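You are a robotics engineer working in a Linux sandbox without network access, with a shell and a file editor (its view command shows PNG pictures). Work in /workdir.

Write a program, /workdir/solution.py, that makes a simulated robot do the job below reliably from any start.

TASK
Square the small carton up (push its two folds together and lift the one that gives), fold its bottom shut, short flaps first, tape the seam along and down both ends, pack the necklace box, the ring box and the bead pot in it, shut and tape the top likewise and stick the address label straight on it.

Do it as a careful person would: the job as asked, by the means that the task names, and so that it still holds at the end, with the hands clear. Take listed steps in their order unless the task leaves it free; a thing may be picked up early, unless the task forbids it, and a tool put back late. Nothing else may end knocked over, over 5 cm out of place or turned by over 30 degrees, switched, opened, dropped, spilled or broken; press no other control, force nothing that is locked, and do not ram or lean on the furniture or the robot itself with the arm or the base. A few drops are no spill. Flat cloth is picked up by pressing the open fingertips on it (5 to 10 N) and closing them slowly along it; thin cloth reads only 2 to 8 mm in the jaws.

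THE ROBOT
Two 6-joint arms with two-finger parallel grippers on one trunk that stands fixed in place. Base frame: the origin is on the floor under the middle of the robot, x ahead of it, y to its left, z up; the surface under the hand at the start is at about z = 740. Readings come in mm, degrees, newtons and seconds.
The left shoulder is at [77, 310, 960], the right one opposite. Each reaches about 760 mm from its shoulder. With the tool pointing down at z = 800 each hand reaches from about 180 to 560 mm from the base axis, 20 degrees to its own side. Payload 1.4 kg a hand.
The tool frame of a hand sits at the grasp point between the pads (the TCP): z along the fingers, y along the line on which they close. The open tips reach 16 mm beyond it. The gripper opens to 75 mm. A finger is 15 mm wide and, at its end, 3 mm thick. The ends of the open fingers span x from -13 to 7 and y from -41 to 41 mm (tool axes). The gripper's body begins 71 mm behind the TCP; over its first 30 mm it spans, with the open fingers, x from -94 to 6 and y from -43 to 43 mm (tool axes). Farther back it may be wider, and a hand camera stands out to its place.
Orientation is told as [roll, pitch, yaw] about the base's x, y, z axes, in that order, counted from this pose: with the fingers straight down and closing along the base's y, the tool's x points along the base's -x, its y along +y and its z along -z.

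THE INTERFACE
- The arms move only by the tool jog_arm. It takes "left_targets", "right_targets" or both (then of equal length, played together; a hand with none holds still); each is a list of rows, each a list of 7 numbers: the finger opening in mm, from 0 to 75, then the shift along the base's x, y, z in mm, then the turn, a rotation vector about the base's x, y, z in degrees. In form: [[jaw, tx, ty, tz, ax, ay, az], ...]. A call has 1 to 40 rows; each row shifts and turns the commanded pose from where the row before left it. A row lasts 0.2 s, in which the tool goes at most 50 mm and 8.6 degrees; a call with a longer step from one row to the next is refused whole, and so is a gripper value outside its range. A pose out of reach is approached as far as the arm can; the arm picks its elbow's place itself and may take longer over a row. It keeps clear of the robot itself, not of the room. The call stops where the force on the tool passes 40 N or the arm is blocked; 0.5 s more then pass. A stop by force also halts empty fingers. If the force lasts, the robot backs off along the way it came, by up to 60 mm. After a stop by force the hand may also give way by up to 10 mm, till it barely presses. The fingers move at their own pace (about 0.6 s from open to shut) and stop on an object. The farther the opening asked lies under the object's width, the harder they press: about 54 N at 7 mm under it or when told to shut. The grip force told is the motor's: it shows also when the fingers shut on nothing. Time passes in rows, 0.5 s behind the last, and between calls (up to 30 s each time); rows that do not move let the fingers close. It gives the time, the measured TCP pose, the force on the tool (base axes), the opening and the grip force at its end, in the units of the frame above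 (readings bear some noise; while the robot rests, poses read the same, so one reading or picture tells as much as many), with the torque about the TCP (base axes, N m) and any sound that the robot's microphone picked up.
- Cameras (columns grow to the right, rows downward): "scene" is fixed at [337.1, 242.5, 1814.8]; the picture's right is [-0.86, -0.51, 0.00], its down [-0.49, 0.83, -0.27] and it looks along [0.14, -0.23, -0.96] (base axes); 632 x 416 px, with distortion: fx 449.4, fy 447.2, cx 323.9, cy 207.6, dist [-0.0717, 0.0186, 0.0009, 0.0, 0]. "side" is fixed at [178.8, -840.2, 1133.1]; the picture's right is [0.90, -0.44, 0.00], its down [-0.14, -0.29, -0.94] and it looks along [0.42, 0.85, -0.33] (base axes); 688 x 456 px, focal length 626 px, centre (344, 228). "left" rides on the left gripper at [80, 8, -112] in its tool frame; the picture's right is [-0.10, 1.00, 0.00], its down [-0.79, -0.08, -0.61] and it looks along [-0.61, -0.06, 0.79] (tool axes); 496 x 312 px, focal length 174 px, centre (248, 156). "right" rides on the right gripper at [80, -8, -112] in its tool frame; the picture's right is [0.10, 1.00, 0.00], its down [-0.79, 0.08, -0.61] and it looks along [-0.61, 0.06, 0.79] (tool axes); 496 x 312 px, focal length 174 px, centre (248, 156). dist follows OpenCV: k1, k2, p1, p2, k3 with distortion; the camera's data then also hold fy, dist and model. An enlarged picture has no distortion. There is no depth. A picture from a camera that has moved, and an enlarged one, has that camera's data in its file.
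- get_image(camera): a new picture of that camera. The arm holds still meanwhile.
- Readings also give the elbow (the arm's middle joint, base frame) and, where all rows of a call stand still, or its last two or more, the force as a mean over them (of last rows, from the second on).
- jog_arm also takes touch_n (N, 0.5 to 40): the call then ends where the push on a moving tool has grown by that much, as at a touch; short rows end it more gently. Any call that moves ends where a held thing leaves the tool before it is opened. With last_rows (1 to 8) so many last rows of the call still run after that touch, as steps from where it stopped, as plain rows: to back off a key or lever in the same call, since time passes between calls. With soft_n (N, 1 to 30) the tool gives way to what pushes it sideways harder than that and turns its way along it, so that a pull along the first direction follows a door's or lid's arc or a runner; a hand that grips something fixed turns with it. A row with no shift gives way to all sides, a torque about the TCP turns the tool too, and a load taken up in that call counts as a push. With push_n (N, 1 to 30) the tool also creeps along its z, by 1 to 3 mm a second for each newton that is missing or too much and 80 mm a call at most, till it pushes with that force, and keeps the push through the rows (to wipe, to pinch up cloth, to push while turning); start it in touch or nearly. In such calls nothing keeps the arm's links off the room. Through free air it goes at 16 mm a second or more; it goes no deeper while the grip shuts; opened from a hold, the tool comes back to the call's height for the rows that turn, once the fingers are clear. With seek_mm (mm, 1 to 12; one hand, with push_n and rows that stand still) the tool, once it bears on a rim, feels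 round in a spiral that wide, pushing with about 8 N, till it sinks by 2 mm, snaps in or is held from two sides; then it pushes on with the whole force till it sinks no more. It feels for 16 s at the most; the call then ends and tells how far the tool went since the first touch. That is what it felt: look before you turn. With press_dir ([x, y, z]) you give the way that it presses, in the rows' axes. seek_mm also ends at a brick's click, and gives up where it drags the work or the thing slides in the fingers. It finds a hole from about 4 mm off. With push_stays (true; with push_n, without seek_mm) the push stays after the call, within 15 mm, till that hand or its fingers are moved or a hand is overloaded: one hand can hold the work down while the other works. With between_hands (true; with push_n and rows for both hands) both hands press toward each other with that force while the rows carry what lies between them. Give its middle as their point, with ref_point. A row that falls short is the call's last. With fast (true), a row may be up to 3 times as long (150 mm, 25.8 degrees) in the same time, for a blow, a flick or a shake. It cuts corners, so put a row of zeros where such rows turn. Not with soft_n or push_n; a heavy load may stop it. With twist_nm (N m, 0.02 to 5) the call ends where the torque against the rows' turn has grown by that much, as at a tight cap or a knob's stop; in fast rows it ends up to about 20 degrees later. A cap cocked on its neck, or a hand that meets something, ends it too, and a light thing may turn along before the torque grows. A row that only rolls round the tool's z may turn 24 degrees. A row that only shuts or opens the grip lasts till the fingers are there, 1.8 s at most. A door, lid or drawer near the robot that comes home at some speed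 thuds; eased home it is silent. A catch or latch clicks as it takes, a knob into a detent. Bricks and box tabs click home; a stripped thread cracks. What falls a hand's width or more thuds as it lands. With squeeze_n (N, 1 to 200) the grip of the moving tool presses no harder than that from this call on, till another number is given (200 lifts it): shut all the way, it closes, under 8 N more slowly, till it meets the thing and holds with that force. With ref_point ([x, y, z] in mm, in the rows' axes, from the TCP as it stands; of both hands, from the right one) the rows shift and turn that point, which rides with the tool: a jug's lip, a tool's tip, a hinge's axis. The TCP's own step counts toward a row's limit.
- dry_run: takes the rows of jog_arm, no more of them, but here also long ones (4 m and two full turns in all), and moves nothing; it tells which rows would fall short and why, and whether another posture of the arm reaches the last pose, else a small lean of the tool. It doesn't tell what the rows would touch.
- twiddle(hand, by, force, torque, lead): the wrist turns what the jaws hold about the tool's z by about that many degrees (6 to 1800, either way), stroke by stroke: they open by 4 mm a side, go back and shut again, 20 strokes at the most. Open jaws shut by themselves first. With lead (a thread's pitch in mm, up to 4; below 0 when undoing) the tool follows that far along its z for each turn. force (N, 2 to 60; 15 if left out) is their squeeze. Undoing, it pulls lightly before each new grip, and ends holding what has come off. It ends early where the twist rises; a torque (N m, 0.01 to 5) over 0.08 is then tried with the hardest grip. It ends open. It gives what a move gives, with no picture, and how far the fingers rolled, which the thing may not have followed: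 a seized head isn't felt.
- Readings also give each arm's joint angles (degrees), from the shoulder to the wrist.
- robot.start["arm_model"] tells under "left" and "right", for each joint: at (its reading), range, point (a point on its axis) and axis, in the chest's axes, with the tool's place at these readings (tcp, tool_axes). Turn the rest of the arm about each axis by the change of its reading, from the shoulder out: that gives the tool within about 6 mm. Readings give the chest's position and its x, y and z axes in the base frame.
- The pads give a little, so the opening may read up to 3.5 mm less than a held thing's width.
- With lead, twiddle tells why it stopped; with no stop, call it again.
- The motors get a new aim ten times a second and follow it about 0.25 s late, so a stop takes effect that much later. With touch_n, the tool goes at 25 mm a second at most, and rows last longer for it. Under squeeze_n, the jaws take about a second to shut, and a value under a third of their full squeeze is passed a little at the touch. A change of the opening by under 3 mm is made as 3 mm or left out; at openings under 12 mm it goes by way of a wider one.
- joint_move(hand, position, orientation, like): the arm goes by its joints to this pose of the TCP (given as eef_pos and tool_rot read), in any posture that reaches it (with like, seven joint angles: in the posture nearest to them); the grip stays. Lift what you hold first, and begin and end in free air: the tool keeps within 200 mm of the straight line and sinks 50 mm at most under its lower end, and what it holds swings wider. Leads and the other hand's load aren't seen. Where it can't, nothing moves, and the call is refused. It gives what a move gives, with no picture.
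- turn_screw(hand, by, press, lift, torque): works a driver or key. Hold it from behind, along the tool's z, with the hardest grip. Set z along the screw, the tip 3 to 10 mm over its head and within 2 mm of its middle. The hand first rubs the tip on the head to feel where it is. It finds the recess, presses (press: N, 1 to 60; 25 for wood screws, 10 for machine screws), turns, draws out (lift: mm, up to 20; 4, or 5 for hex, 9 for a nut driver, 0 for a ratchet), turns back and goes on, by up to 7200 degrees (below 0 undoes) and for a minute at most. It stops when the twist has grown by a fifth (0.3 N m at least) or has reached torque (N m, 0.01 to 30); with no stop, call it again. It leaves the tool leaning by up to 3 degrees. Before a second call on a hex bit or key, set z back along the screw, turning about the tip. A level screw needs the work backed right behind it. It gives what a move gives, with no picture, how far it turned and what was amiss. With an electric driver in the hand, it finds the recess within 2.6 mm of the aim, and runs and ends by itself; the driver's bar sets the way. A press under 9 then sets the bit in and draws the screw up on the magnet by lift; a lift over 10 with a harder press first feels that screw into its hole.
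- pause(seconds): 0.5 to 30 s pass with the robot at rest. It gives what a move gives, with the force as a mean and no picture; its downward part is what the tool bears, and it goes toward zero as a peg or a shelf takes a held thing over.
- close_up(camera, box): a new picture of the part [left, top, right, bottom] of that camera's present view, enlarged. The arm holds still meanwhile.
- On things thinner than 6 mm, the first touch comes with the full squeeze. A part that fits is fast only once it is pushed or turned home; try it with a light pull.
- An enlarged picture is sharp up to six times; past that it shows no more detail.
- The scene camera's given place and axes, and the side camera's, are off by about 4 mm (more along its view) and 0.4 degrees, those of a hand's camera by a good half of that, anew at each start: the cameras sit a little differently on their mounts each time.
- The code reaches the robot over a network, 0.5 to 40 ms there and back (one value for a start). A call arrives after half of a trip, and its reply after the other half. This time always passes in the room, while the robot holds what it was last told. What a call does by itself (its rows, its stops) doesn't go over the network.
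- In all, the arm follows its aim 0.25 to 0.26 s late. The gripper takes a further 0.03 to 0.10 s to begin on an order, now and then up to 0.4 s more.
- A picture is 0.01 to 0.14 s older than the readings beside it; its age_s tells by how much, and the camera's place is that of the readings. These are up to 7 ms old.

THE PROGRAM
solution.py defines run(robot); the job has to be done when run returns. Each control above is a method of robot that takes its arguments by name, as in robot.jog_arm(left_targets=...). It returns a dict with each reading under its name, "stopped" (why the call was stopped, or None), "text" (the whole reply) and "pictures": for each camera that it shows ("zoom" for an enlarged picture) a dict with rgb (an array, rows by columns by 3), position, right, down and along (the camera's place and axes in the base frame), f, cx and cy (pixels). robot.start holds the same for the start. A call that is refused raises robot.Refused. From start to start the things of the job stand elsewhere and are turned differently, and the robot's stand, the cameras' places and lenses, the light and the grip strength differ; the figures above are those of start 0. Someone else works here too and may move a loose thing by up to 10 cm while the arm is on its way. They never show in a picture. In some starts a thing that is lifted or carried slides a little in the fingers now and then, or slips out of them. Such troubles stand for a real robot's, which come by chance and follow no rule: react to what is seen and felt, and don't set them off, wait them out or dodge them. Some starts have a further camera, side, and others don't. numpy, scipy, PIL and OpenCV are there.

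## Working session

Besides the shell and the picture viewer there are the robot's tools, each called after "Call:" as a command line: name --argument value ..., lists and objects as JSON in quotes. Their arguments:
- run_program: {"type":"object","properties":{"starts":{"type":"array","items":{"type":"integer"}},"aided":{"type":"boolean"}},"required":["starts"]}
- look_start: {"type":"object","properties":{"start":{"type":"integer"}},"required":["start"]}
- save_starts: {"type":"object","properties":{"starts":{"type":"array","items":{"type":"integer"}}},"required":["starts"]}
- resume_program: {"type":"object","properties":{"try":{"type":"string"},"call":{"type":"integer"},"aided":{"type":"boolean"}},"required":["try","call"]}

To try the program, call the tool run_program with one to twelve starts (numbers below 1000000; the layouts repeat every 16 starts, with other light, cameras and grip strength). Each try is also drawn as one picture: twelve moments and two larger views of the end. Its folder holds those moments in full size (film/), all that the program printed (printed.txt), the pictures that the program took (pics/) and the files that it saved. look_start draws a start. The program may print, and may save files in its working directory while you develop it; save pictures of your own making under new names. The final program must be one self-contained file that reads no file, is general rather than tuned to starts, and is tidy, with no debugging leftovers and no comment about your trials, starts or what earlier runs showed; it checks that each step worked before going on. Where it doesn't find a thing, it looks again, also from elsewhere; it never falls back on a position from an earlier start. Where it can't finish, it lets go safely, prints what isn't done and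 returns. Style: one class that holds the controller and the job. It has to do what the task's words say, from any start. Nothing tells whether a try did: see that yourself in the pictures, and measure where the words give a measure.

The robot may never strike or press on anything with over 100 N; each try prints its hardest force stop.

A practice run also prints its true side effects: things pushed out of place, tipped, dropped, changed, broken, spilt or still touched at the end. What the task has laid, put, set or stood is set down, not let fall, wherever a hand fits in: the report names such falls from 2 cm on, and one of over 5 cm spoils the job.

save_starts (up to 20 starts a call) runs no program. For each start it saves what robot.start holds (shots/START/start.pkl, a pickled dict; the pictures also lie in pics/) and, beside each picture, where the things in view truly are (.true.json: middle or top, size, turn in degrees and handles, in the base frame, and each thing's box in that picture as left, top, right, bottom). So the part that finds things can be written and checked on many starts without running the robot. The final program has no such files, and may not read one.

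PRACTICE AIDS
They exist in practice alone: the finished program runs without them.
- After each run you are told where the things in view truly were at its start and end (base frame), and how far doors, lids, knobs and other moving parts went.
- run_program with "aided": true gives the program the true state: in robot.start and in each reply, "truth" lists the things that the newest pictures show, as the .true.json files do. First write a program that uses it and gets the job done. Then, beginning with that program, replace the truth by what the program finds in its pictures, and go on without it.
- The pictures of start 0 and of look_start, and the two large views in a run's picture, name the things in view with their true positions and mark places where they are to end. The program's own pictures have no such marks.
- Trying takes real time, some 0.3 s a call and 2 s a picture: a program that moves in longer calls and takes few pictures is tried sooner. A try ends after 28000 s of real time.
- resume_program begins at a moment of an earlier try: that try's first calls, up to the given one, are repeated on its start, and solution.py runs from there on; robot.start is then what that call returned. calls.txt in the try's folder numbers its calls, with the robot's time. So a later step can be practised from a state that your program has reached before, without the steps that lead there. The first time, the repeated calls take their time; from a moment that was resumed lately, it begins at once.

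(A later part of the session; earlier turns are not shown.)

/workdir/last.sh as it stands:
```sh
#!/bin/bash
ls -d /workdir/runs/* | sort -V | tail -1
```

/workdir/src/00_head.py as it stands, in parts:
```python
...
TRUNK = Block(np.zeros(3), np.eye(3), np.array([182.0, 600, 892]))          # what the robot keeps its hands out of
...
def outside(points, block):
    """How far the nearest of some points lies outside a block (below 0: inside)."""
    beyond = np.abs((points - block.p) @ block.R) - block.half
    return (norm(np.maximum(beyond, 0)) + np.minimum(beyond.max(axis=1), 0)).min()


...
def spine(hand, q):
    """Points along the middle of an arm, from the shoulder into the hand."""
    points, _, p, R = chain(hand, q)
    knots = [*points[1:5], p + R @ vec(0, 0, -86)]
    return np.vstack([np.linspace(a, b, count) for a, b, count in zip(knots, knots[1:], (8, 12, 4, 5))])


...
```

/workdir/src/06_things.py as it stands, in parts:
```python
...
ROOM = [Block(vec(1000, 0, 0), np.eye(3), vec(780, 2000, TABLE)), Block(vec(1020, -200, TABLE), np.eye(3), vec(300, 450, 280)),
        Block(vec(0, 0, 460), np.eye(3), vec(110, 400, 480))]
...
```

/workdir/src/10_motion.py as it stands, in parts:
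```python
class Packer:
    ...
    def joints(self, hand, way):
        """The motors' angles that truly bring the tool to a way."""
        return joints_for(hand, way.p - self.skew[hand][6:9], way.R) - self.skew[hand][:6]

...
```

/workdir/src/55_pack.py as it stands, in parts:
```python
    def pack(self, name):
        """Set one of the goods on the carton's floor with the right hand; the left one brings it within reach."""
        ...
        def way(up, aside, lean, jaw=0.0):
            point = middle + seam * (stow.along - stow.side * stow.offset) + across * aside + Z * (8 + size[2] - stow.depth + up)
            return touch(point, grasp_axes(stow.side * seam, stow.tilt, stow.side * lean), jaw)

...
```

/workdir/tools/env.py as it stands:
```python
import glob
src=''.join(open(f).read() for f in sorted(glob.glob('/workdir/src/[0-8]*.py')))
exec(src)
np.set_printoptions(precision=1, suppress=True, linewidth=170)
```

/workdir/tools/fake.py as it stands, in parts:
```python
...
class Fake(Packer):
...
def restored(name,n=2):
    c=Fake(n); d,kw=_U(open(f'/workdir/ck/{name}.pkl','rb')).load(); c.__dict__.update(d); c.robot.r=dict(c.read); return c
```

View /workdir/view/a.png

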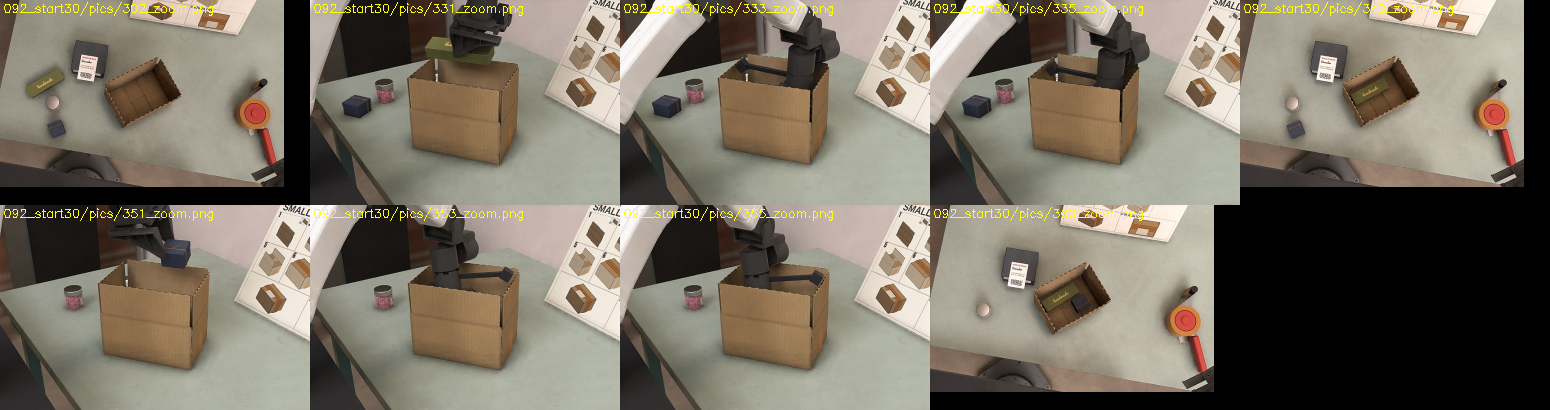

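```bash
cd /workdir; cat > /tmp/t.py <<'E'
exec(open('/workdir/tools/fake.py').read())
c=restored('upright30')
M=Fake.move
def mv(s,left=None,right=None,**k):
    r=M(s,left,right,**k)
    if left is not None:
        w=s.way['left']; q=s.joints('left',w); A=spine('left',q); print(s.robot.n,w.p,w.R[:,2],q.round(),{n:round(min(outside(A[8:],b) for b in B)) for n,B in s.things.items()},[round(outside(A[8:],b)) for b in ROOM],round(outside(A[8:],TRUNK)),A[[7,19,23]].round().tolist())
Fake.move=mv
c.pack('necklace box')
E
python3 /tmp/t.py; sed -n '255,272p' runs/092_start30/calls.txt | tr '\n' ';'; ls runs/092_start30/film
```

```text
1 [460. 180. 833.] [-0.  0. -1.] [ 19.  46.  73.  58.  89. -28.] {'feeder': 152, 'bead pot': 137, 'ring box': 212, 'necklace box': 154, 'tape gun': 705, 'carton': 216} [180, 229, 252] 262 [[259.0, 231.0, 1143.0], [488.0, 151.0, 1076.0], [491.0, 150.0, 1002.0]]
2 [460. 180. 813.] [-0.  0. -1.] [ 19.  48.  75.  55.  89. -28.] {'feeder': 138, 'bead pot': 119, 'ring box': 199, 'tape gun': 700, 'carton': 210, 'necklace box': 133} [159, 229, 250] 259 [[263.0, 229.0, 1138.0], [488.0, 151.0, 1056.0], [491.0, 150.0, 982.0]]
3 [460. 180. 793.] [-0.  0. -1.] [ 19.  49.  77.  51.  89. -28.] {'feeder': 127, 'bead pot': 102, 'ring box': 188, 'tape gun': 694, 'carton': 204, 'necklace box': 113} [139, 229, 249] 254 [[268.0, 228.0, 1132.0], [489.0, 151.0, 1036.0], [491.0, 150.0, 962.0]]
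4 [458.5 180.7 794.2] [-0.  0. -1.] [ 19.  49.  77.  51.  89. -28.] {'feeder': 128, 'bead pot': 103, 'ring box': 188, 'tape gun': 695, 'carton': 205, 'necklace box': 115} [141, 230, 249] 255 [[267.0, 228.0, 1133.0], [487.0, 152.0, 1037.0], [490.0, 151.0, 963.0]]
5 [458.5 180.7 764.2] [-0.  0. -1.] [ 19.  52.  79.  47.  89. -28.] {'feeder': 115, 'bead pot': 80, 'ring box': 173, 'tape gun': 689, 'carton': 200, 'necklace box': 85} [111, 230, 246] 247 [[275.0, 225.0, 1123.0], [487.0, 152.0, 1007.0], [490.0, 151.0, 933.0]]
6 [458.5 180.7 764.2] [-0.  0. -1.] [ 19.  52.  79.  47.  89. -28.] {'feeder': 115, 'bead pot': 80, 'ring box': 173, 'tape gun': 689, 'carton': 200, 'necklace box': 85} [111, 230, 246] 247 [[275.0, 225.0, 1123.0], [487.0, 152.0, 1007.0], [490.0, 151.0, 933.0]]
7 [458.5 180.7 776.2] [-0.  0. -1.] [ 19.  51.  78.  48.  89. -28.] {'feeder': 120, 'bead pot': 88, 'ring box': 178, 'tape gun': 691, 'carton': 201} [123, 230, 247] 251 [[272.0, 226.0, 1127.0], [487.0, 152.0, 1019.0], [490.0, 151.0, 945.0]]
8 [360.   0. 777.] [-0.  0. -1.] [40. 50. 80. 48. 89. 53.] {'feeder': 153, 'bead pot': 124, 'ring box': 131, 'tape gun': 544, 'carton': 87} [125, 314, 225] 182 [[230.0, 158.0, 1130.0], [404.0, 12.0, 1020.0], [406.0, 10.0, 946.0]]
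9 [360.   0. 771.] [-0.  0. -1.] [40. 50. 80. 47. 89. 53.] {'feeder': 150, 'bead pot': 121, 'ring box': 127, 'tape gun': 543, 'carton': 86} [119, 314, 224] 182 [[231.0, 156.0, 1128.0], [404.0, 12.0, 1014.0], [406.0, 10.0, 940.0]]
10 [358.4   0.7 772.2] [-0.  0. -1.] [40. 50. 81. 47. 89. 53.] {'feeder': 152, 'bead pot': 121, 'ring box': 127, 'tape gun': 544, 'carton': 87} [120, 316, 225] 181 [[230.0, 157.0, 1130.0], [402.0, 13.0, 1015.0], [404.0, 11.0, 941.0]]
11 [358.4   0.7 764.2] [-0.  0. -1.] [40. 51. 81. 45. 89. 53.] {'feeder': 149, 'bead pot': 117, 'ring box': 122, 'tape gun': 543, 'carton': 86} [112, 316, 223] 181 [[232.0, 155.0, 1127.0], [402.0, 13.0, 1007.0], [404.0, 11.0, 933.0]]
12 [358.4   0.7 764.2] [-0.  0. -1.] [40. 51. 81. 45. 89. 53.] {'feeder': 149, 'bead pot': 117, 'ring box': 122, 'tape gun': 543, 'carton': 86} [112, 316, 223] 181 [[232.0, 155.0, 1127.0], [402.0, 13.0, 1007.0], [404.0, 11.0, 933.0]]
13 [358.4   0.7 834.2] [-0.  0. -1.] [40. 44. 76. 57. 89. 53.] {'feeder': 183, 'bead pot': 163, 'ring box': 174, 'tape gun': 555, 'carton': 98, 'necklace box': 156} [182, 316, 234] 183 [[217.0, 168.0, 1149.0], [402.0, 13.0, 1077.0], [404.0, 11.0, 1003.0]]
14 [ 226.5  535.8 1005. ] [ 0.2  0.3 -0.9] [-56.  -5. 103.  60.  87.  -3.] {'feeder': 597, 'bead pot': 499, 'ring box': 506, 'tape gun': 1020, 'carton': 606, 'necklace box': 588} [349, 579, 217] 199 [[60.0, 299.0, 1223.0], [201.0, 507.0, 1248.0], [216.0, 530.0, 1180.0]]
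255 612.5 s jog_arm;256 612.5 s get_image;257 614.2 s jog_arm;258 615.3 s jog_arm;259 616.3 s jog_arm;260 617.4 s jog_arm;261 620.5 s jog_arm;262 621.5 s jog_arm;263 626.1 s jog_arm;264 627.0 s jog_arm;265 628.0 s jog_arm;266 628.9 s jog_arm;267 630.2 s jog_arm;268 631.6 s jog_arm;269 632.5 s jog_arm;270 637.8 s jog_arm;271 645.3 s jog_arm;272 645.3 s get_image;00_336s.png
01_355s.png
02_397s.png
03_419s.png
04_442s.png
05_465s.png
06_523s.png
07_552s.png
08_591s.png
09_626s.png
10_696s.png
11_712s.png
```

```bash
cd /workdir && wc -l src/*.py && cat mk.sh res.sh && cat src/00_head.py src/05_sight.py
```

```text
  196 src/00_head.py
   98 src/05_sight.py
   83 src/06_things.py
  211 src/10_motion.py
  220 src/20_look.py
   99 src/30_goods.py
  120 src/40_square.py
  146 src/50_carton.py
   30 src/55_pack.py
  139 src/60_tape.py
  106 src/90_dev.py
 1448 total
#!/bin/bash
cd /workdir; cat src/[0-8]*.py src/90_dev.py "$@" > solution.py; python3 -m py_compile solution.py
#!/bin/bash
cd /workdir; rm -f view/a.png; cut -c1-260 $(./last.sh)/log.txt | awk '/IK#/{if(!(($1) in s)){s[$1]=1;print};next}{print}'; [ -n "$1" ] && ./pics.sh "$@" 2>/dev/null; true
"""Squares a carton up, shuts and tapes its bottom, packs it, shuts and tapes its top and labels it.

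Units are mm, degrees and newtons, in the robot's base frame as the scene camera sees it.
"""
import re
from collections import namedtuple
from functools import partial
from itertools import product

import cv2
import numpy as np
from scipy.optimize import least_squares
from scipy.spatial.transform import Rotation

X, Y, Z = np.eye(3)
NONE = np.zeros(3)
TABLE = 740.0
DOWN = np.diag([-1.0, 1.0, -1.0])           # tool axes with the fingers straight down
TIP = np.array([0.0, 0.0, 16.0])            # the fingertips in the tool's frame
TIPS = np.array(list(product((-8, 7), (-3, 3), (16,))), float)     # their corners, when they are shut
LENS = np.array([80.0, 0.0, -112.0])        # a hand's camera in the tool's frame
SIDE = {"left": 1, "right": -1}
OTHER = {"left": "right", "right": "left"}

# The arms: link lengths, joint ranges and joint stiffness (N m / rad).
UPPER, FORE, LINK = 264.0, np.hypot(245, 60), 74.0
BEND = np.degrees(np.arctan2(60, 245))
HAND = np.array([44.0, 0.0, 166.3])
RANGE = np.array([[-148, 173], [-88, 118], [2, 175], [-88, 88], [2, 178], [-118, 118]], float)
STIFF = np.array([80.0, 80.0, 80.0, 10.0, 10.0, 10.0])
# How far an arm may differ from its readings: six joint zeros, its base's place and its camera's place.
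SKEW_SPREAD = np.array([0.7, 0.4, 0.5, 2.5, 1.5, 3.0, 15, 12, 4, 2.5, 2.5, 2.5])

# Where a hand is wanted: TCP, tool axes, opening, and the force and the torque about the TCP that it exerts.
Way = namedtuple("Way", "p R jaw force torque")
# A block: its middle, its axes and half of its size.
Block = namedtuple("Block", "p R half")
# A picture: the camera, three colour maps (logarithms, 0 on the table top) and where the robot hides nothing.
View = namedtuple("View", "p R f centre red yellow light free")

TRUNK = Block(np.zeros(3), np.eye(3), np.array([182.0, 600, 892]))          # what the robot keeps its hands out of
BULK = np.array([(0, 0, 16), *product((6, -94), (-43, 43), (-71, -101)), *product((-14, -74), (-30, 30), (-195,)),
                 *product((80,), (-15, 15), (-112,))], float)               # the hand's outermost points


class Trouble(Exception):
    """A step has failed."""


# -------------------------------------------------------------------- geometry

def vec(*values):
    return np.array(values, float)


def norm(v):
    return np.linalg.norm(v, axis=-1)


def unit(v):
    return v / norm(v)


def sin(degrees):
    return np.sin(np.radians(degrees))


def cos(degrees):
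    return np.cos(np.radians(degrees))


def heading(v):
    return np.degrees(np.arctan2(v[1], v[0]))


def level(degrees):
    """The level direction with this heading."""
    return vec(cos(degrees), sin(degrees), 0)


def nearest(angle, to, period=360):
    return to + (angle - to + period / 2) % period - period / 2


def turn(axis, degrees=1.0):
    """The matrix of a turn about an axis, or of a rotation vector in degrees."""
    return cv2.Rodrigues(np.radians(np.asarray(axis, float) * degrees))[0]


def turn_vector(R):
    return np.degrees(Rotation.from_matrix(R).as_rotvec())


def axes(z, x):
    """Tool axes with the fingers along z and the camera's side towards x."""
    z = unit(z)
    x = unit(x - z * (x @ z))
    return np.column_stack([x, np.cross(z, x), z])


def grid(xs, ys, zs):
    return np.array(list(product(xs, ys, zs)), float)


def corners(block, grow=0.0):
    return block.p + (grid(*[(-1, 1)] * 3) * (block.half + grow)) @ block.R.T


def around(points, yaw):
    """The upright block, turned by yaw, that holds some points."""
    R = turn(Z, yaw)
    low, high = (points @ R).min(axis=0), (points @ R).max(axis=0)
    return Block(R @ (low + high) / 2, R, (high - low) / 2)


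def outside(points, block):
    """How far the nearest of some points lies outside a block (below 0: inside)."""
    beyond = np.abs((points - block.p) @ block.R) - block.half
    return (norm(np.maximum(beyond, 0)) + np.minimum(beyond.max(axis=1), 0)).min()


# -------------------------------------------------------------------- the arms

def joints_for(hand, p, R):
    """The joint angles for a tool pose."""
    side = SIDE[hand]
    wrist = p - R @ HAND - vec(60, 300 * side, 960)
    swing = heading(wrist)
    local = turn(Z, -swing) @ R
    pitch = np.degrees(np.arctan2(-local[2, 2], local[0, 2]))
    yaw = np.degrees(np.arcsin(np.clip(local[1, 2], -1, 1)))
    rest = (turn(Y, pitch) @ turn(Z, yaw)).T @ local
    roll = np.degrees(np.arctan2(rest[2, 1], rest[1, 1]))
    out, up = np.hypot(*wrist[:2]) - 20 - LINK * cos(pitch), wrist[2] + LINK * sin(pitch)
    elbow = np.degrees(np.arccos(np.clip((out ** 2 + up ** 2 - UPPER ** 2 - FORE ** 2) / (2 * UPPER * FORE), -1, 1)))
    shoulder = np.degrees(np.arctan2(out, up) - np.arctan2(FORE * sin(elbow), UPPER + FORE * cos(elbow)))
    return vec(-side * swing, shoulder, elbow + BEND, pitch - (shoulder + elbow + BEND - 90), 90 + side * yaw, -side * roll)


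def chain(hand, q):
    """Points on the six joints' axes, those axes, the TCP and the tool axes at some joint angles."""
    side = SIDE[hand]
    base, R1 = vec(60, 300 * side, 960), turn(Z, -side * q[0])
    shoulder = base + R1 @ vec(20, 0, 0)
    elbow = shoulder + R1 @ turn(Y, q[1]) @ vec(0, 0, UPPER)
    R3 = R1 @ turn(Y, q[1] + q[2] - 90)
    fourth = elbow + R3 @ vec(245, 0, 60)
    R4 = R3 @ turn(Y, q[3])
    wrist = fourth + R4 @ vec(LINK, 0, 0)
    R = R4 @ turn(Z, side * (q[4] - 90)) @ turn(X, -side * q[5]) @ turn(Y, 90)
    points = np.array([base, shoulder, elbow, fourth, wrist, wrist])
    hinges = np.array([-side * Z, R1[:, 1], R1[:, 1], R1[:, 1], side * R4[:, 2], -side * R[:, 2]])
    return points, hinges, wrist + R @ HAND, R


def leeway(hand, q):
    """About how many degrees a posture keeps from the joints' ends, a stretched elbow and the robot's trunk."""
    points, _, p, R = chain(hand, q)
    trunk = min(outside(p + BULK @ R.T, TRUNK), outside(points[3:5], TRUNK) - 22)
    return min((q - RANGE[:, 0]).min(), (RANGE[:, 1] - q).min(), (q[2] - BEND - 12) / 2, trunk / 2.5)


def spine(hand, q):
    """Points along the middle of an arm, from the shoulder into the hand."""
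    points, _, p, R = chain(hand, q)
    knots = [*points[1:5], p + R @ vec(0, 0, -86)]
    return np.vstack([np.linspace(a, b, count) for a, b, count in zip(knots, knots[1:], (8, 12, 4, 5))])


def hand_parts(jaw):
    """The fingers, the gripper's body, its motor and the camera as convex parts in the tool's frame."""
    sections = ((-8, 16, 3), (-25, -5, 7), (-60, -35, 15), (-100, -52, 24), (-94, -71, 24))
    fingers = [np.vstack([grid((7, x / 2, x), (s * jaw / 2, s * (jaw / 2 + thick)), (z,)) for x, z, thick in sections])
               for s in (1, -1)]
    return fingers + [grid((6, -44, -94), (-43, 0, 43), (-71, -101)), grid((-14, -74), (-30, 30), (-130, -166, -195)),
                      grid((10, 40, 68, 92), (-20, 20), (-100, -124))]


def touch(point, R, jaw=0.0, push=NONE, at=TIP):
    """The way that brings the tool's point `at` to a point and pushes there."""
    lever = R @ at
    return Way(point - lever, R, jaw, np.asarray(push, float), np.cross(lever, push) / 1000)


def grasp_axes(side, tilt=0.0, lean=0.0):
    """Tool axes for a grip from above with the camera on a side; a tilt takes the hand away from that side."""
    R = axes(-Z, side)
    return turn(R[:, 0], lean) @ turn(R[:, 1], tilt) @ R


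def between(a, b, share):
    R = turn(turn_vector(b.R @ a.R.T), share) @ a.R
    return Way(a.p + (b.p - a.p) * share, R, b.jaw, a.force + (b.force - a.force) * share,
               a.torque + (b.torque - a.torque) * share)


# -------------------------------------------------------------------- pictures

def project(view, points):
    local = (points - view.p) @ view.R
    return local[..., :2] / np.maximum(local[..., 2:], 5) * view.f + view.centre


def on_level(view, pixel, z=TABLE):
    """The point at a height that a pixel shows."""
    ray = view.R @ vec(*(pixel - view.centre) / view.f, 1)
    return view.p + ray * (z - view.p[2]) / ray[2]


def nudged(view, change):
    """The same picture, as taken by a camera that is shifted and turned."""
    return view._replace(p=view.p + change[:3], R=turn(change[3:]) @ view.R)


def sample(view, image, points):
    """The values of an image at a sheet of points in the room."""
    where = (project(view, points) - 0.5).astype(np.float32)
    return cv2.remap(image.astype(np.float32), where[..., 0], where[..., 1], cv2.INTER_LINEAR)


def silhouette(view, parts, window=None, fine=1):
    """The share of each pixel that convex parts cover; the window is (left, top, columns, rows, pixel size)."""
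    left, top, columns, rows, size = window or (0, 0, *view.light.shape[::-1], 1)
    canvas = np.zeros((rows * fine, columns * fine), np.uint8)
    for part in parts:
        points = np.clip((project(view, part) - (left, top)) * fine / size - 0.5, -8000, 8000)
        cv2.fillConvexPoly(canvas, cv2.convexHull(np.round(points * 16).astype(np.int32)), 255, cv2.LINE_8, 4)
    return cv2.resize(canvas, (columns, rows), interpolation=cv2.INTER_AREA).astype(np.float32) / 255


def search(sight, shape, guess, yaws, region):
    """The pose, within a region of the table, at which a shape covers a mask best."""
    view, mask, known = sight
    rows, columns = np.array(mask.shape) // 2
    evidence = cv2.resize((mask * known + 0.3 * ~known).astype(np.float32), (columns, rows), interpolation=cv2.INTER_AREA)
    allowed = silhouette(view, region, (0, 0, columns, rows, 2)) > 0
    anchor = project(view, vec(*guess[:2], TABLE))
    best = (-np.inf, guess)
    for yaw in yaws:
        parts = shape([*guess[:2], yaw, *guess[3:]])
        radius = min(int(np.abs(project(view, np.vstack(parts)) - anchor).max() / 2) + 5, columns)
        cover = silhouette(view, parts, (*(anchor - 2 * radius - 1), 2 * radius + 1, 2 * radius + 1, 2))
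        rim = cv2.dilate(cover, np.ones((7, 7))) - cover
        score = cv2.filter2D(evidence, -1, cover / (cover.sum() + 1) - 0.5 * rim / (rim.sum() + 1), borderType=cv2.BORDER_CONSTANT)
        _, top, _, pixel = cv2.minMaxLoc(np.where(allowed, score, -1))
        if top > best[0]:
            best = (top, [*on_level(view, 2 * vec(*pixel) + 1)[:2], yaw, *guess[3:]])
    return vec(*best[1])


def fit(sights, shape, guess, spread, blurs=(7, 4, 2, 1, 1), moved=lambda view, x: view):
    """Fit the silhouette of shape(x) to masks; a sight is a view, a mask and where that mask can be trusted.

    Gives x, its information matrix, and the share of the silhouette that is wrong or could not be seen."""
    guess, spread = np.array(guess, float), np.maximum(spread, 1e-6)
    crops = []
    for view, mask, known in sights:
        points = project(view, np.vstack(shape(guess)))
        extent = np.ptp(points, axis=0).max()
        low = np.maximum(points.min(axis=0) - 0.25 * extent - 6, 0).astype(int)
        high = np.minimum(points.max(axis=0) + 0.25 * extent + 6, mask.shape[::-1]).astype(int)
        size = max(1, round((high - low).max() / 220))
        columns, rows = (high - low) // size
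        if min(columns, rows) > 8:
            cut = np.s_[low[1]:low[1] + rows * size, low[0]:low[0] + columns * size]
            crops.append((view, (*low, columns, rows, size), *(
                cv2.resize(image[cut].astype(np.float32), (columns, rows), interpolation=cv2.INTER_AREA)
                for image in (mask * known, known))))
    if not crops:
        return guess, np.diag(spread ** -2), 1.0

    def misfit(x, blur):
        parts = shape(x)
        return np.concatenate([
            cv2.GaussianBlur(silhouette(moved(view, x), parts, window, 4) * known - mask, (0, 0), blur)
            [::blur, ::blur].ravel() for view, window, mask, known in crops]) * blur ** 1.5

    x = guess.copy()
    for blur in blurs:
        for _ in range(3):
            miss, steps = misfit(x, blur), spread * 0.02 * (blur + 1)
            slopes = np.column_stack([misfit(x + step, blur) - misfit(x - step, blur) if step.max() > 1e-5 else 0 * miss
                                      for step in np.diag(steps)]) / (2 * steps)
            information = slopes.T @ slopes + np.diag(spread ** -2)
            x -= np.linalg.solve(information, slopes.T @ miss + (x - guess) / spread ** 2)
    wrong = seen = whole = 0.0
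    for view, window, mask, known in crops:
        cover = silhouette(moved(view, x), shape(x), window, 4)
        close = cv2.blur(cover, (max(window[2:4]) // 10,) * 2) > 0.01
        wrong += np.abs(cover * known - mask)[close].sum()
        seen, whole = seen + (cover * known).sum(), whole + cover.sum()
    return x, information, wrong / seen if seen > 0.3 * whole > 0 else 1.0
```

```bash
cd /workdir && cat src/06_things.py src/10_motion.py
```

```text
# -------------------------------------------------------------------- the things
# A thing's pose begins with x, y and yaw; its shape is a list of convex parts.

def placed(parts, x, y, yaw):
    return [part @ turn(Z, yaw).T + vec(x, y, TABLE) for part in parts]


def disc(x, y, radius, heights):
    return np.array([vec(x, y, z) + radius * level(a) for a in range(0, 360, 15) for z in heights])


def rigid(*parts):
    return lambda pose: placed(parts, *pose[:3])


def panel(x0, z0, x1, z1, half):
    return np.vstack([grid((x,), (-half, half), (z - 1.7, z + 1.7)) for x, z in ((x0, z0), (x1, z1))])


def carton(pose):
    """The opened carton: the middle of its walls (x, y, yaw of the seam), its tilt about the seam, how far its walls
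    are off square, and how far its flaps are folded in: the upper ones (left, right, near, far), all lower ones."""
    x, y, yaw, tilt, skewed, *upper, lower = pose
    parts = []
    for out, (half, reach, hinge), angle in zip((-X, X, -Y, Y), ((72, 101.7, 47),) * 2 + ((102, 71.7, 50.5),) * 2, upper):
        along = np.cross(Z, out) * half
        for knots in ([(0, -hinge), (0, hinge)], *([(0, end * hinge), (70 * sin(a), end * (hinge + 70 * cos(a)))]
                                                   for end, a in ((1, angle), (-1, lower)))):
            parts.append(np.array([out * (reach - inward) + Z * z for inward, z in knots])[:, None]
                         + grid((-1, 1), (-1.7, 1.7), (-1.2, 1.2)) @ np.array([along, out, Z]))
    form = turn(X, -tilt) @ np.array([[1, -sin(skewed), 0], [0, cos(skewed), 0], [0, 0, 1]])
    parts = np.reshape(parts, (12, 16, 3)) @ form.T
    return placed(parts - Z * parts[..., 2].min(), x, y, yaw)


def ramp(values, low, high):
    return np.clip((values - low) / (high - low), 0, 1)


def card_colour(view):
    return ramp(view.yellow, 0.11, 0.18) * ramp(view.red, 0.1, 0.16) * ramp(view.red, 1.0, 0.8)


def label_colour(view):
    white = ramp(view.light, 0.1, 0.22).astype(np.float32)
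    return cv2.morphologyEx(white, cv2.MORPH_CLOSE, cv2.getStructuringElement(cv2.MORPH_ELLIPSE, (7, 7)))


# For each thing: its shape, how much a pixel looks like it, and after how many degrees it looks the same again.
# The flat carton's pose is the middle of the wall that lies on the table, heading for the fold that has to come up.
Kind = namedtuple("Kind", "shape colour period")
KINDS = {
    "tape gun": Kind(rigid(disc(41.5, 4.3, 52, (5, 53)), grid((-151, -22), (-33, -11), (17, 41))),
                     lambda view: ramp(view.red, 0.3, 0.38), 360),
    "flat carton": Kind(rigid(panel(-97.5, 1.7, 99, 1.7, 121), panel(99, 1.7, 237, 6.5, 116.5), panel(-97, 5.5, 41, 10.5, 116.5),
                              panel(41, 11, 237.5, 11, 121), panel(-100, 3, 240, 9, 50)), card_colour, 180),
    "carton": Kind(carton, card_colour, 180),
    "feeder": Kind(rigid(grid((-60, 60), (-60, 60), (0, 73))),
                   lambda view: np.maximum(ramp(view.light, -0.45, -0.65), 0.8 * label_colour(view)), 90),
    "label": Kind(rigid(grid((-45, 45), (-30, 30), (75,))), label_colour, 180),
    "necklace box": Kind(rigid(grid((-70, 70), (-22, 22), (0, 26))),
                         lambda view: ramp(view.yellow - view.red, 0.1, 0.18) * ramp(view.yellow, 0.14, 0.22), 180),
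    "ring box": Kind(rigid(grid((-25, 25), (-25, 25), (0, 36))),
                     lambda view: np.maximum(ramp(view.yellow, -0.06, -0.14) * ramp(view.light, -0.2, -0.4),
                                             ramp(view.light, -0.7, -0.9)), 90),
    "bead pot": Kind(rigid(disc(0, 0, 24, (50, 55)), disc(0, 0, 22, (2, 36))),
                     lambda view: ramp(view.red - view.yellow, 0.035, 0.065) * ramp(view.light, -0.8, -0.6), 15),
}
GUN_HEAD = grid((70, 156), (-66, 0), (0, 58))       # the gun's dark parts, which its shape leaves out
FIXED = ("feeder", "tape gun")
GOODS = {"necklace box": vec(140, 44, 26), "ring box": vec(50, 50, 36), "bead pot": vec(48, 48, 55)}
# How each of them goes into the carton: its place along and across the seam, the side of the hand's camera,
# the hand's tilt and lean, and how deep and how far off its middle it is gripped.
Stow = namedtuple("Stow", "along across side tilt lean depth offset")
STOWAGE = {"necklace box": Stow(-17, 30, -1, 8, 8, 13, 0), "ring box": Stow(39, -26, 1, 10, -5, 13, 14),
           "bead pot": Stow(-21, -26, -1, 10, -5, 14, 0)}
# The table, the part of it where the instructions stand, and the robot's stand.
ROOM = [Block(vec(1000, 0, 0), np.eye(3), vec(780, 2000, TABLE)), Block(vec(1020, -200, TABLE), np.eye(3), vec(300, 450, 280)),
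        Block(vec(0, 0, 460), np.eye(3), vec(110, 400, 480))]
# Where the carton stands to be folded and packed, to be taped and to be rolled over: x, y and the yaw of its seam.
FOLDING, TAPING, ROLLING = vec(465, -175, -54), vec(442, -104, -37), vec(432, -192, -54)


class Packer:
    def __init__(self, robot):
        self.robot = robot
        self.read = dict(robot.start)
        self.scene = robot.start["pictures"]["scene"]
        self.skew = {hand: np.zeros(12) for hand in SIDE}
        self.held = {hand: np.zeros((0, 3)) for hand in SIDE}       # points of what a hand carries, in its frame
        self.poses, self.things = {}, {}                            # what stands on the table, and blocks around it
        self.gun_home = self.grip = None                            # where the tape gun lay, and how it is held
        self.top = None                                             # the table top's outline
        self.tints = {}                                             # the table top's colour in each camera
        self.asked, self.way = {}, {}
        for hand in SIDE:
            self.take_over(hand, min(75.0, self.read[hand + "_width"]))

    # ---------------------------------------------------------------- moving

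    def call(self, name, **arguments):
        reply = getattr(self.robot, name)(**arguments)
        self.read.update(reply)
        return reply

    def reading(self, hand):
        turned = Rotation.from_euler("xyz", self.read[hand + "_tool_rot"], degrees=True).as_matrix()
        return np.array(self.read[hand + "_eef_pos"], float), turned @ DOWN

    def place(self, hand, q):
        """Where the tool truly is when the motors read these angles."""
        p, R = chain(hand, q + self.skew[hand][:6])[2:]
        return p + self.skew[hand][6:9], R

    def joints(self, hand, way):
        """The motors' angles that truly bring the tool to a way."""
        return joints_for(hand, way.p - self.skew[hand][6:9], way.R) - self.skew[hand][:6]

    def pose(self, hand):
        return self.place(hand, joints_for(hand, *self.reading(hand)))

    def tip(self, hand, at=TIP):
        p, R = self.pose(hand)
        return p + R @ at

    def width(self, hand):
        return self.read[hand + "_width"]

    def take_over(self, hand, jaw):
        """Go on from where the hand is, as the robot does after a stop."""
        self.asked[hand] = self.reading(hand)
        self.way[hand] = Way(*self.pose(hand), jaw, NONE, NONE)

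    def command(self, hand, way):
        """The pose to ask of the soft arm so that it comes to lie, and to push, as the way says."""
        q = self.joints(hand, way)
        points, hinges, p, _ = chain(hand, q)
        q = q + np.degrees((np.cross(hinges, p - points) @ way.force / 1000 + hinges @ way.torque) / STIFF)
        wanted = chain(hand, q)[2]
        low, high = np.maximum(RANGE[:, 0] + 1.5, vec(-180, -180, BEND + 6, -180, -180, -180)), RANGE[:, 1] - 1.5
        for _ in range(3):                  # at a joint's end the others make up for the place
            if (q >= low).all() and (q <= high).all():
                break
            q = np.clip(q, low, high)
            points, hinges, p, _ = chain(hand, q)
            slopes = np.radians(np.cross(hinges, p - points)).T * ((q > low) & (q < high))
            q = q + np.linalg.solve(slopes.T @ slopes + np.diag([1.0, 1, 1, 4, 4, 4]), slopes.T @ (wanted - p))
        return chain(hand, np.clip(q, low, high))[2:]

    def move(self, left=None, right=None, speed=200.0, spin=40.0, rest=0, **options):
        """Take the hands through their ways together, on straight lines."""
        plans = {hand: [ways] if isinstance(ways, Way) else list(ways)
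                 for hand, ways in (("left", left), ("right", right)) if ways is not None}
        stations = {hand: [(self.way[hand], self.asked[hand])] for hand in plans}
        for k in range(max(map(len, plans.values()))):
            legs = {hand: (stations[hand][-1][0], plans[hand][min(k, len(plans[hand]) - 1)]) for hand in plans}
            seconds = max(max(norm(b.p - a.p) / speed, norm(turn_vector(b.R @ a.R.T)) / spin,
                              norm(self.command(hand, b)[0] - self.command(hand, a)[0]) / speed)
                          for hand, (a, b) in legs.items())
            count = max(1, int(np.ceil(seconds / 0.2 - 1e-6)))
            for step in range(1, count + 1):
                self.add_station(stations, {hand: between(*legs[hand], step / count) for hand in plans})
        for line in stations.values():
            line += line[-1:] * rest
        for first in range(0, len(next(iter(stations.values()))) - 1, 40):
            self.play({hand: line[first:first + 41] for hand, line in stations.items()}, options)

    def go(self, hand, ways, **options):
        self.move(**{hand: ways}, **options)

    def add_station(self, stations, ways):
        """Append one step for each hand, cut into as many rows as the robot's limits ask for."""
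        goals = {hand: self.command(hand, way) for hand, way in ways.items()}
        starts = {hand: stations[hand][-1][1] for hand in ways}
        steps = {hand: (goals[hand][0] - starts[hand][0], turn_vector(goals[hand][1] @ starts[hand][1].T)) for hand in ways}
        count = int(max(max(norm(shift) / 49, norm(twist) / 8.5) for shift, twist in steps.values())) + 1
        for hand, (shift, twist) in steps.items():
            p, R = starts[hand]
            stations[hand] += [(ways[hand], (p + shift * k / count, turn(twist, k / count) @ R)) for k in range(1, count + 1)]

    def play(self, stations, options):
        rows = {hand + "_targets": [[float(way.jaw), *map(float, p - p0), *map(float, turn_vector(R @ R0.T))]
                                    for (_, (p0, R0)), (way, (p, R)) in zip(line, line[1:])]
                for hand, line in stations.items()}
        reply = self.call("jog_arm", **rows, **options)
        short = re.search(r"out of reach[^\n]*?row (\d+)", reply["text"])
        for hand, line in stations.items():
            self.way[hand], self.asked[hand] = line[min(int(short.group(1)), len(line) - 1) if short else -1]
            if reply["stopped"]:
                self.take_over(hand, self.way[hand].jaw)
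        if reply["stopped"] or short:
            raise Trouble(f"an arm was stopped ({reply['stopped'] or 'out of reach'})")

    def shifted(self, hand, by=NONE, **changes):
        """The hand's present way, shifted and without its push."""
        return self.way[hand]._replace(**{"p": self.way[hand].p + by, "force": NONE, "torque": NONE, **changes})

    def settle(self, hand, way, at=TIP, within=1.5):
        """Go to a way through free air, and make up for what the joints' friction leaves over."""
        aim = way
        for _ in range(3):
            self.go(hand, aim, speed=100, rest=1)
            miss = way.p + way.R @ at - self.tip(hand, at)
            if norm(miss) < within or norm(miss) > 15:
                break
            aim = aim._replace(p=aim.p + miss)
        return aim.p - way.p

    # ---------------------------------------------------------------- finding a path

    def hand_points(self, hand, p, R, jaw):
        return p + np.vstack([*hand_parts(jaw), self.held[hand]]) @ R.T

    def room(self, hand, q, jaw):
        """How far a posture keeps from each obstacle, less the distance that is wanted there."""
        other, way = OTHER[hand], self.way[OTHER[hand]]
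        points, theirs = self.hand_points(hand, *self.place(hand, q), jaw), self.hand_points(other, *way[:3])
        arm, their_arm = spine(hand, q), spine(other, self.joints(other, way))
        return vec(*[min(outside(points, block) - 22, outside(arm[14:], block) - 55)
                     for block in sum(self.things.values(), ROOM)],
                   norm(arm[:, None] - their_arm).min() - 165, norm(points[:, None] - theirs).min() - 40,
                   norm(points[:, None] - their_arm).min() - 70, norm(theirs[:, None] - arm).min() - 70,
                   norm(points[:, None] - arm[:14]).min() - 70, 3 * leeway(hand, q) - 9)

    def fits(self, hand, way):
        return self.room(hand, self.joints(hand, way), way.jaw).min() > 0

    def others(self, name):
        return [other for other in self.things if other != name]

    def gap(self, points, names):
        """How far some points keep from the named things."""
        return min([outside(points, block) for name in names for block in self.things.get(name, ())] + [100])

    def ease(self, hand, ways, names=()):
        """The least leeway of the arm, or the least gap between the hand and the named things, in some ways."""
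        return min(min(leeway(hand, self.joints(hand, way)), self.gap(self.hand_points(hand, *way[:3]), names)) for way in ways)

    def reaching(self, hand, points, R):
        """Tool axes that are tilted outwards just enough to reach all of some points with the fingertips."""
        across = np.cross(unit((points[0] - vec(60, 300 * SIDE[hand], 0)) * vec(1, 1, 0)), Z)
        tilted = [turn(across, tilt) @ R for tilt in range(0, 46, 3)]
        return max(tilted, key=lambda R: min(self.ease(hand, [touch(point, R) for point in points]), 7))

    def travel(self, hand, goal, upright=False, speed=240):
        """Go to a way around all obstacles, turning the joints evenly; upright keeps the hand's load level."""
        start = self.way[hand]
        ends = [self.joints(hand, way) for way in (start, goal)]
        jaw = max(start.jaw, goal.jaw) if not len(self.held[hand]) else self.width(hand)
        least = [np.minimum(self.room(hand, q, jaw), 0) - 3 for q in ends]

        def postures(knots, step):
            return [q for a, b in zip(knots, knots[1:]) for q in np.linspace(a, b, int(np.abs(b - a).max() / step) + 2)[1:]]

        def clear(q):
            R = self.place(hand, q)[1]
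            if upright and (R @ start.R.T)[2, 2] < cos(35):
                return False
            wanted = np.minimum(*[np.minimum(low + 0.8 * np.abs(q - end).max(), 0) for low, end in zip(least, ends)])
            return (self.room(hand, q, jaw) >= wanted).all()

        def raised(way, height):
            inward = unit((vec(60, 300 * SIDE[hand], 0) - way.p) * vec(1, 1, 0))
            return self.joints(hand, way._replace(p=way.p + Z * height + inward * 0.4 * max(height - 80, 0)))

        random = np.random.default_rng(0)
        routes = [[]] + [[raised(start, a), raised(goal, b)] for a, b in product((0, 50, 110, 160, 210), repeat=2)]
        routes += [[(ends[0] + ends[1]) / 2 + random.normal(size=6) * vec(15, 25, 25, 30, 25, 10) * (1 + k / 400)] for k in range(600)]
        routes += [[end + random.normal(size=6) * vec(15, 20, 20, 25, 20, 10) for end in ends] for _ in range(900)]
        routes = [[ends[0], *route, ends[1]] for route in routes]
        for knots in sorted(routes, key=lambda knots: norm(np.diff(knots, axis=0) * vec(2, 2, 2, 1, 1, 0.5)).sum()):
            if all(map(clear, knots[1:-1])) and all(map(clear, postures(knots, 15))) and all(map(clear, postures(knots, 3))):
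                path = [self.place(hand, q) for q in postures(knots, 8)]
                ways = [between(start, goal, (k + 1) / len(path))._replace(p=p, R=R) for k, (p, R) in enumerate(path)]
                return self.go(hand, ways[:-1] + [goal], speed=speed, spin=42)
        raise Trouble(f"no free path for the {hand} arm")

    def approach(self, left, right):
        """Bring both hands to their ways, one after the other."""
        goals = {"left": left, "right": right}
        first = max(SIDE, key=lambda hand: self.room(hand, self.joints(hand, goals[hand]), goals[hand].jaw)[-6:-2].min())
        if self.room(first, self.joints(first, goals[first]), goals[first].jaw)[-6:-2].min() < -20:
            self.park(OTHER[first])
        for hand in (first, OTHER[first]):
            self.travel(hand, goals[hand])

    def park(self, *hands):
        """Take hands out of the work's and the scene camera's way."""
        for hand in hands:
            side = SIDE[hand]
            way = touch(vec(230, 540 * side, 990), turn(Z, 50 * side) @ turn(Y, -20) @ DOWN, 75)
            if norm(way.p - self.way[hand].p) > 10:
                self.travel(hand, way)
```

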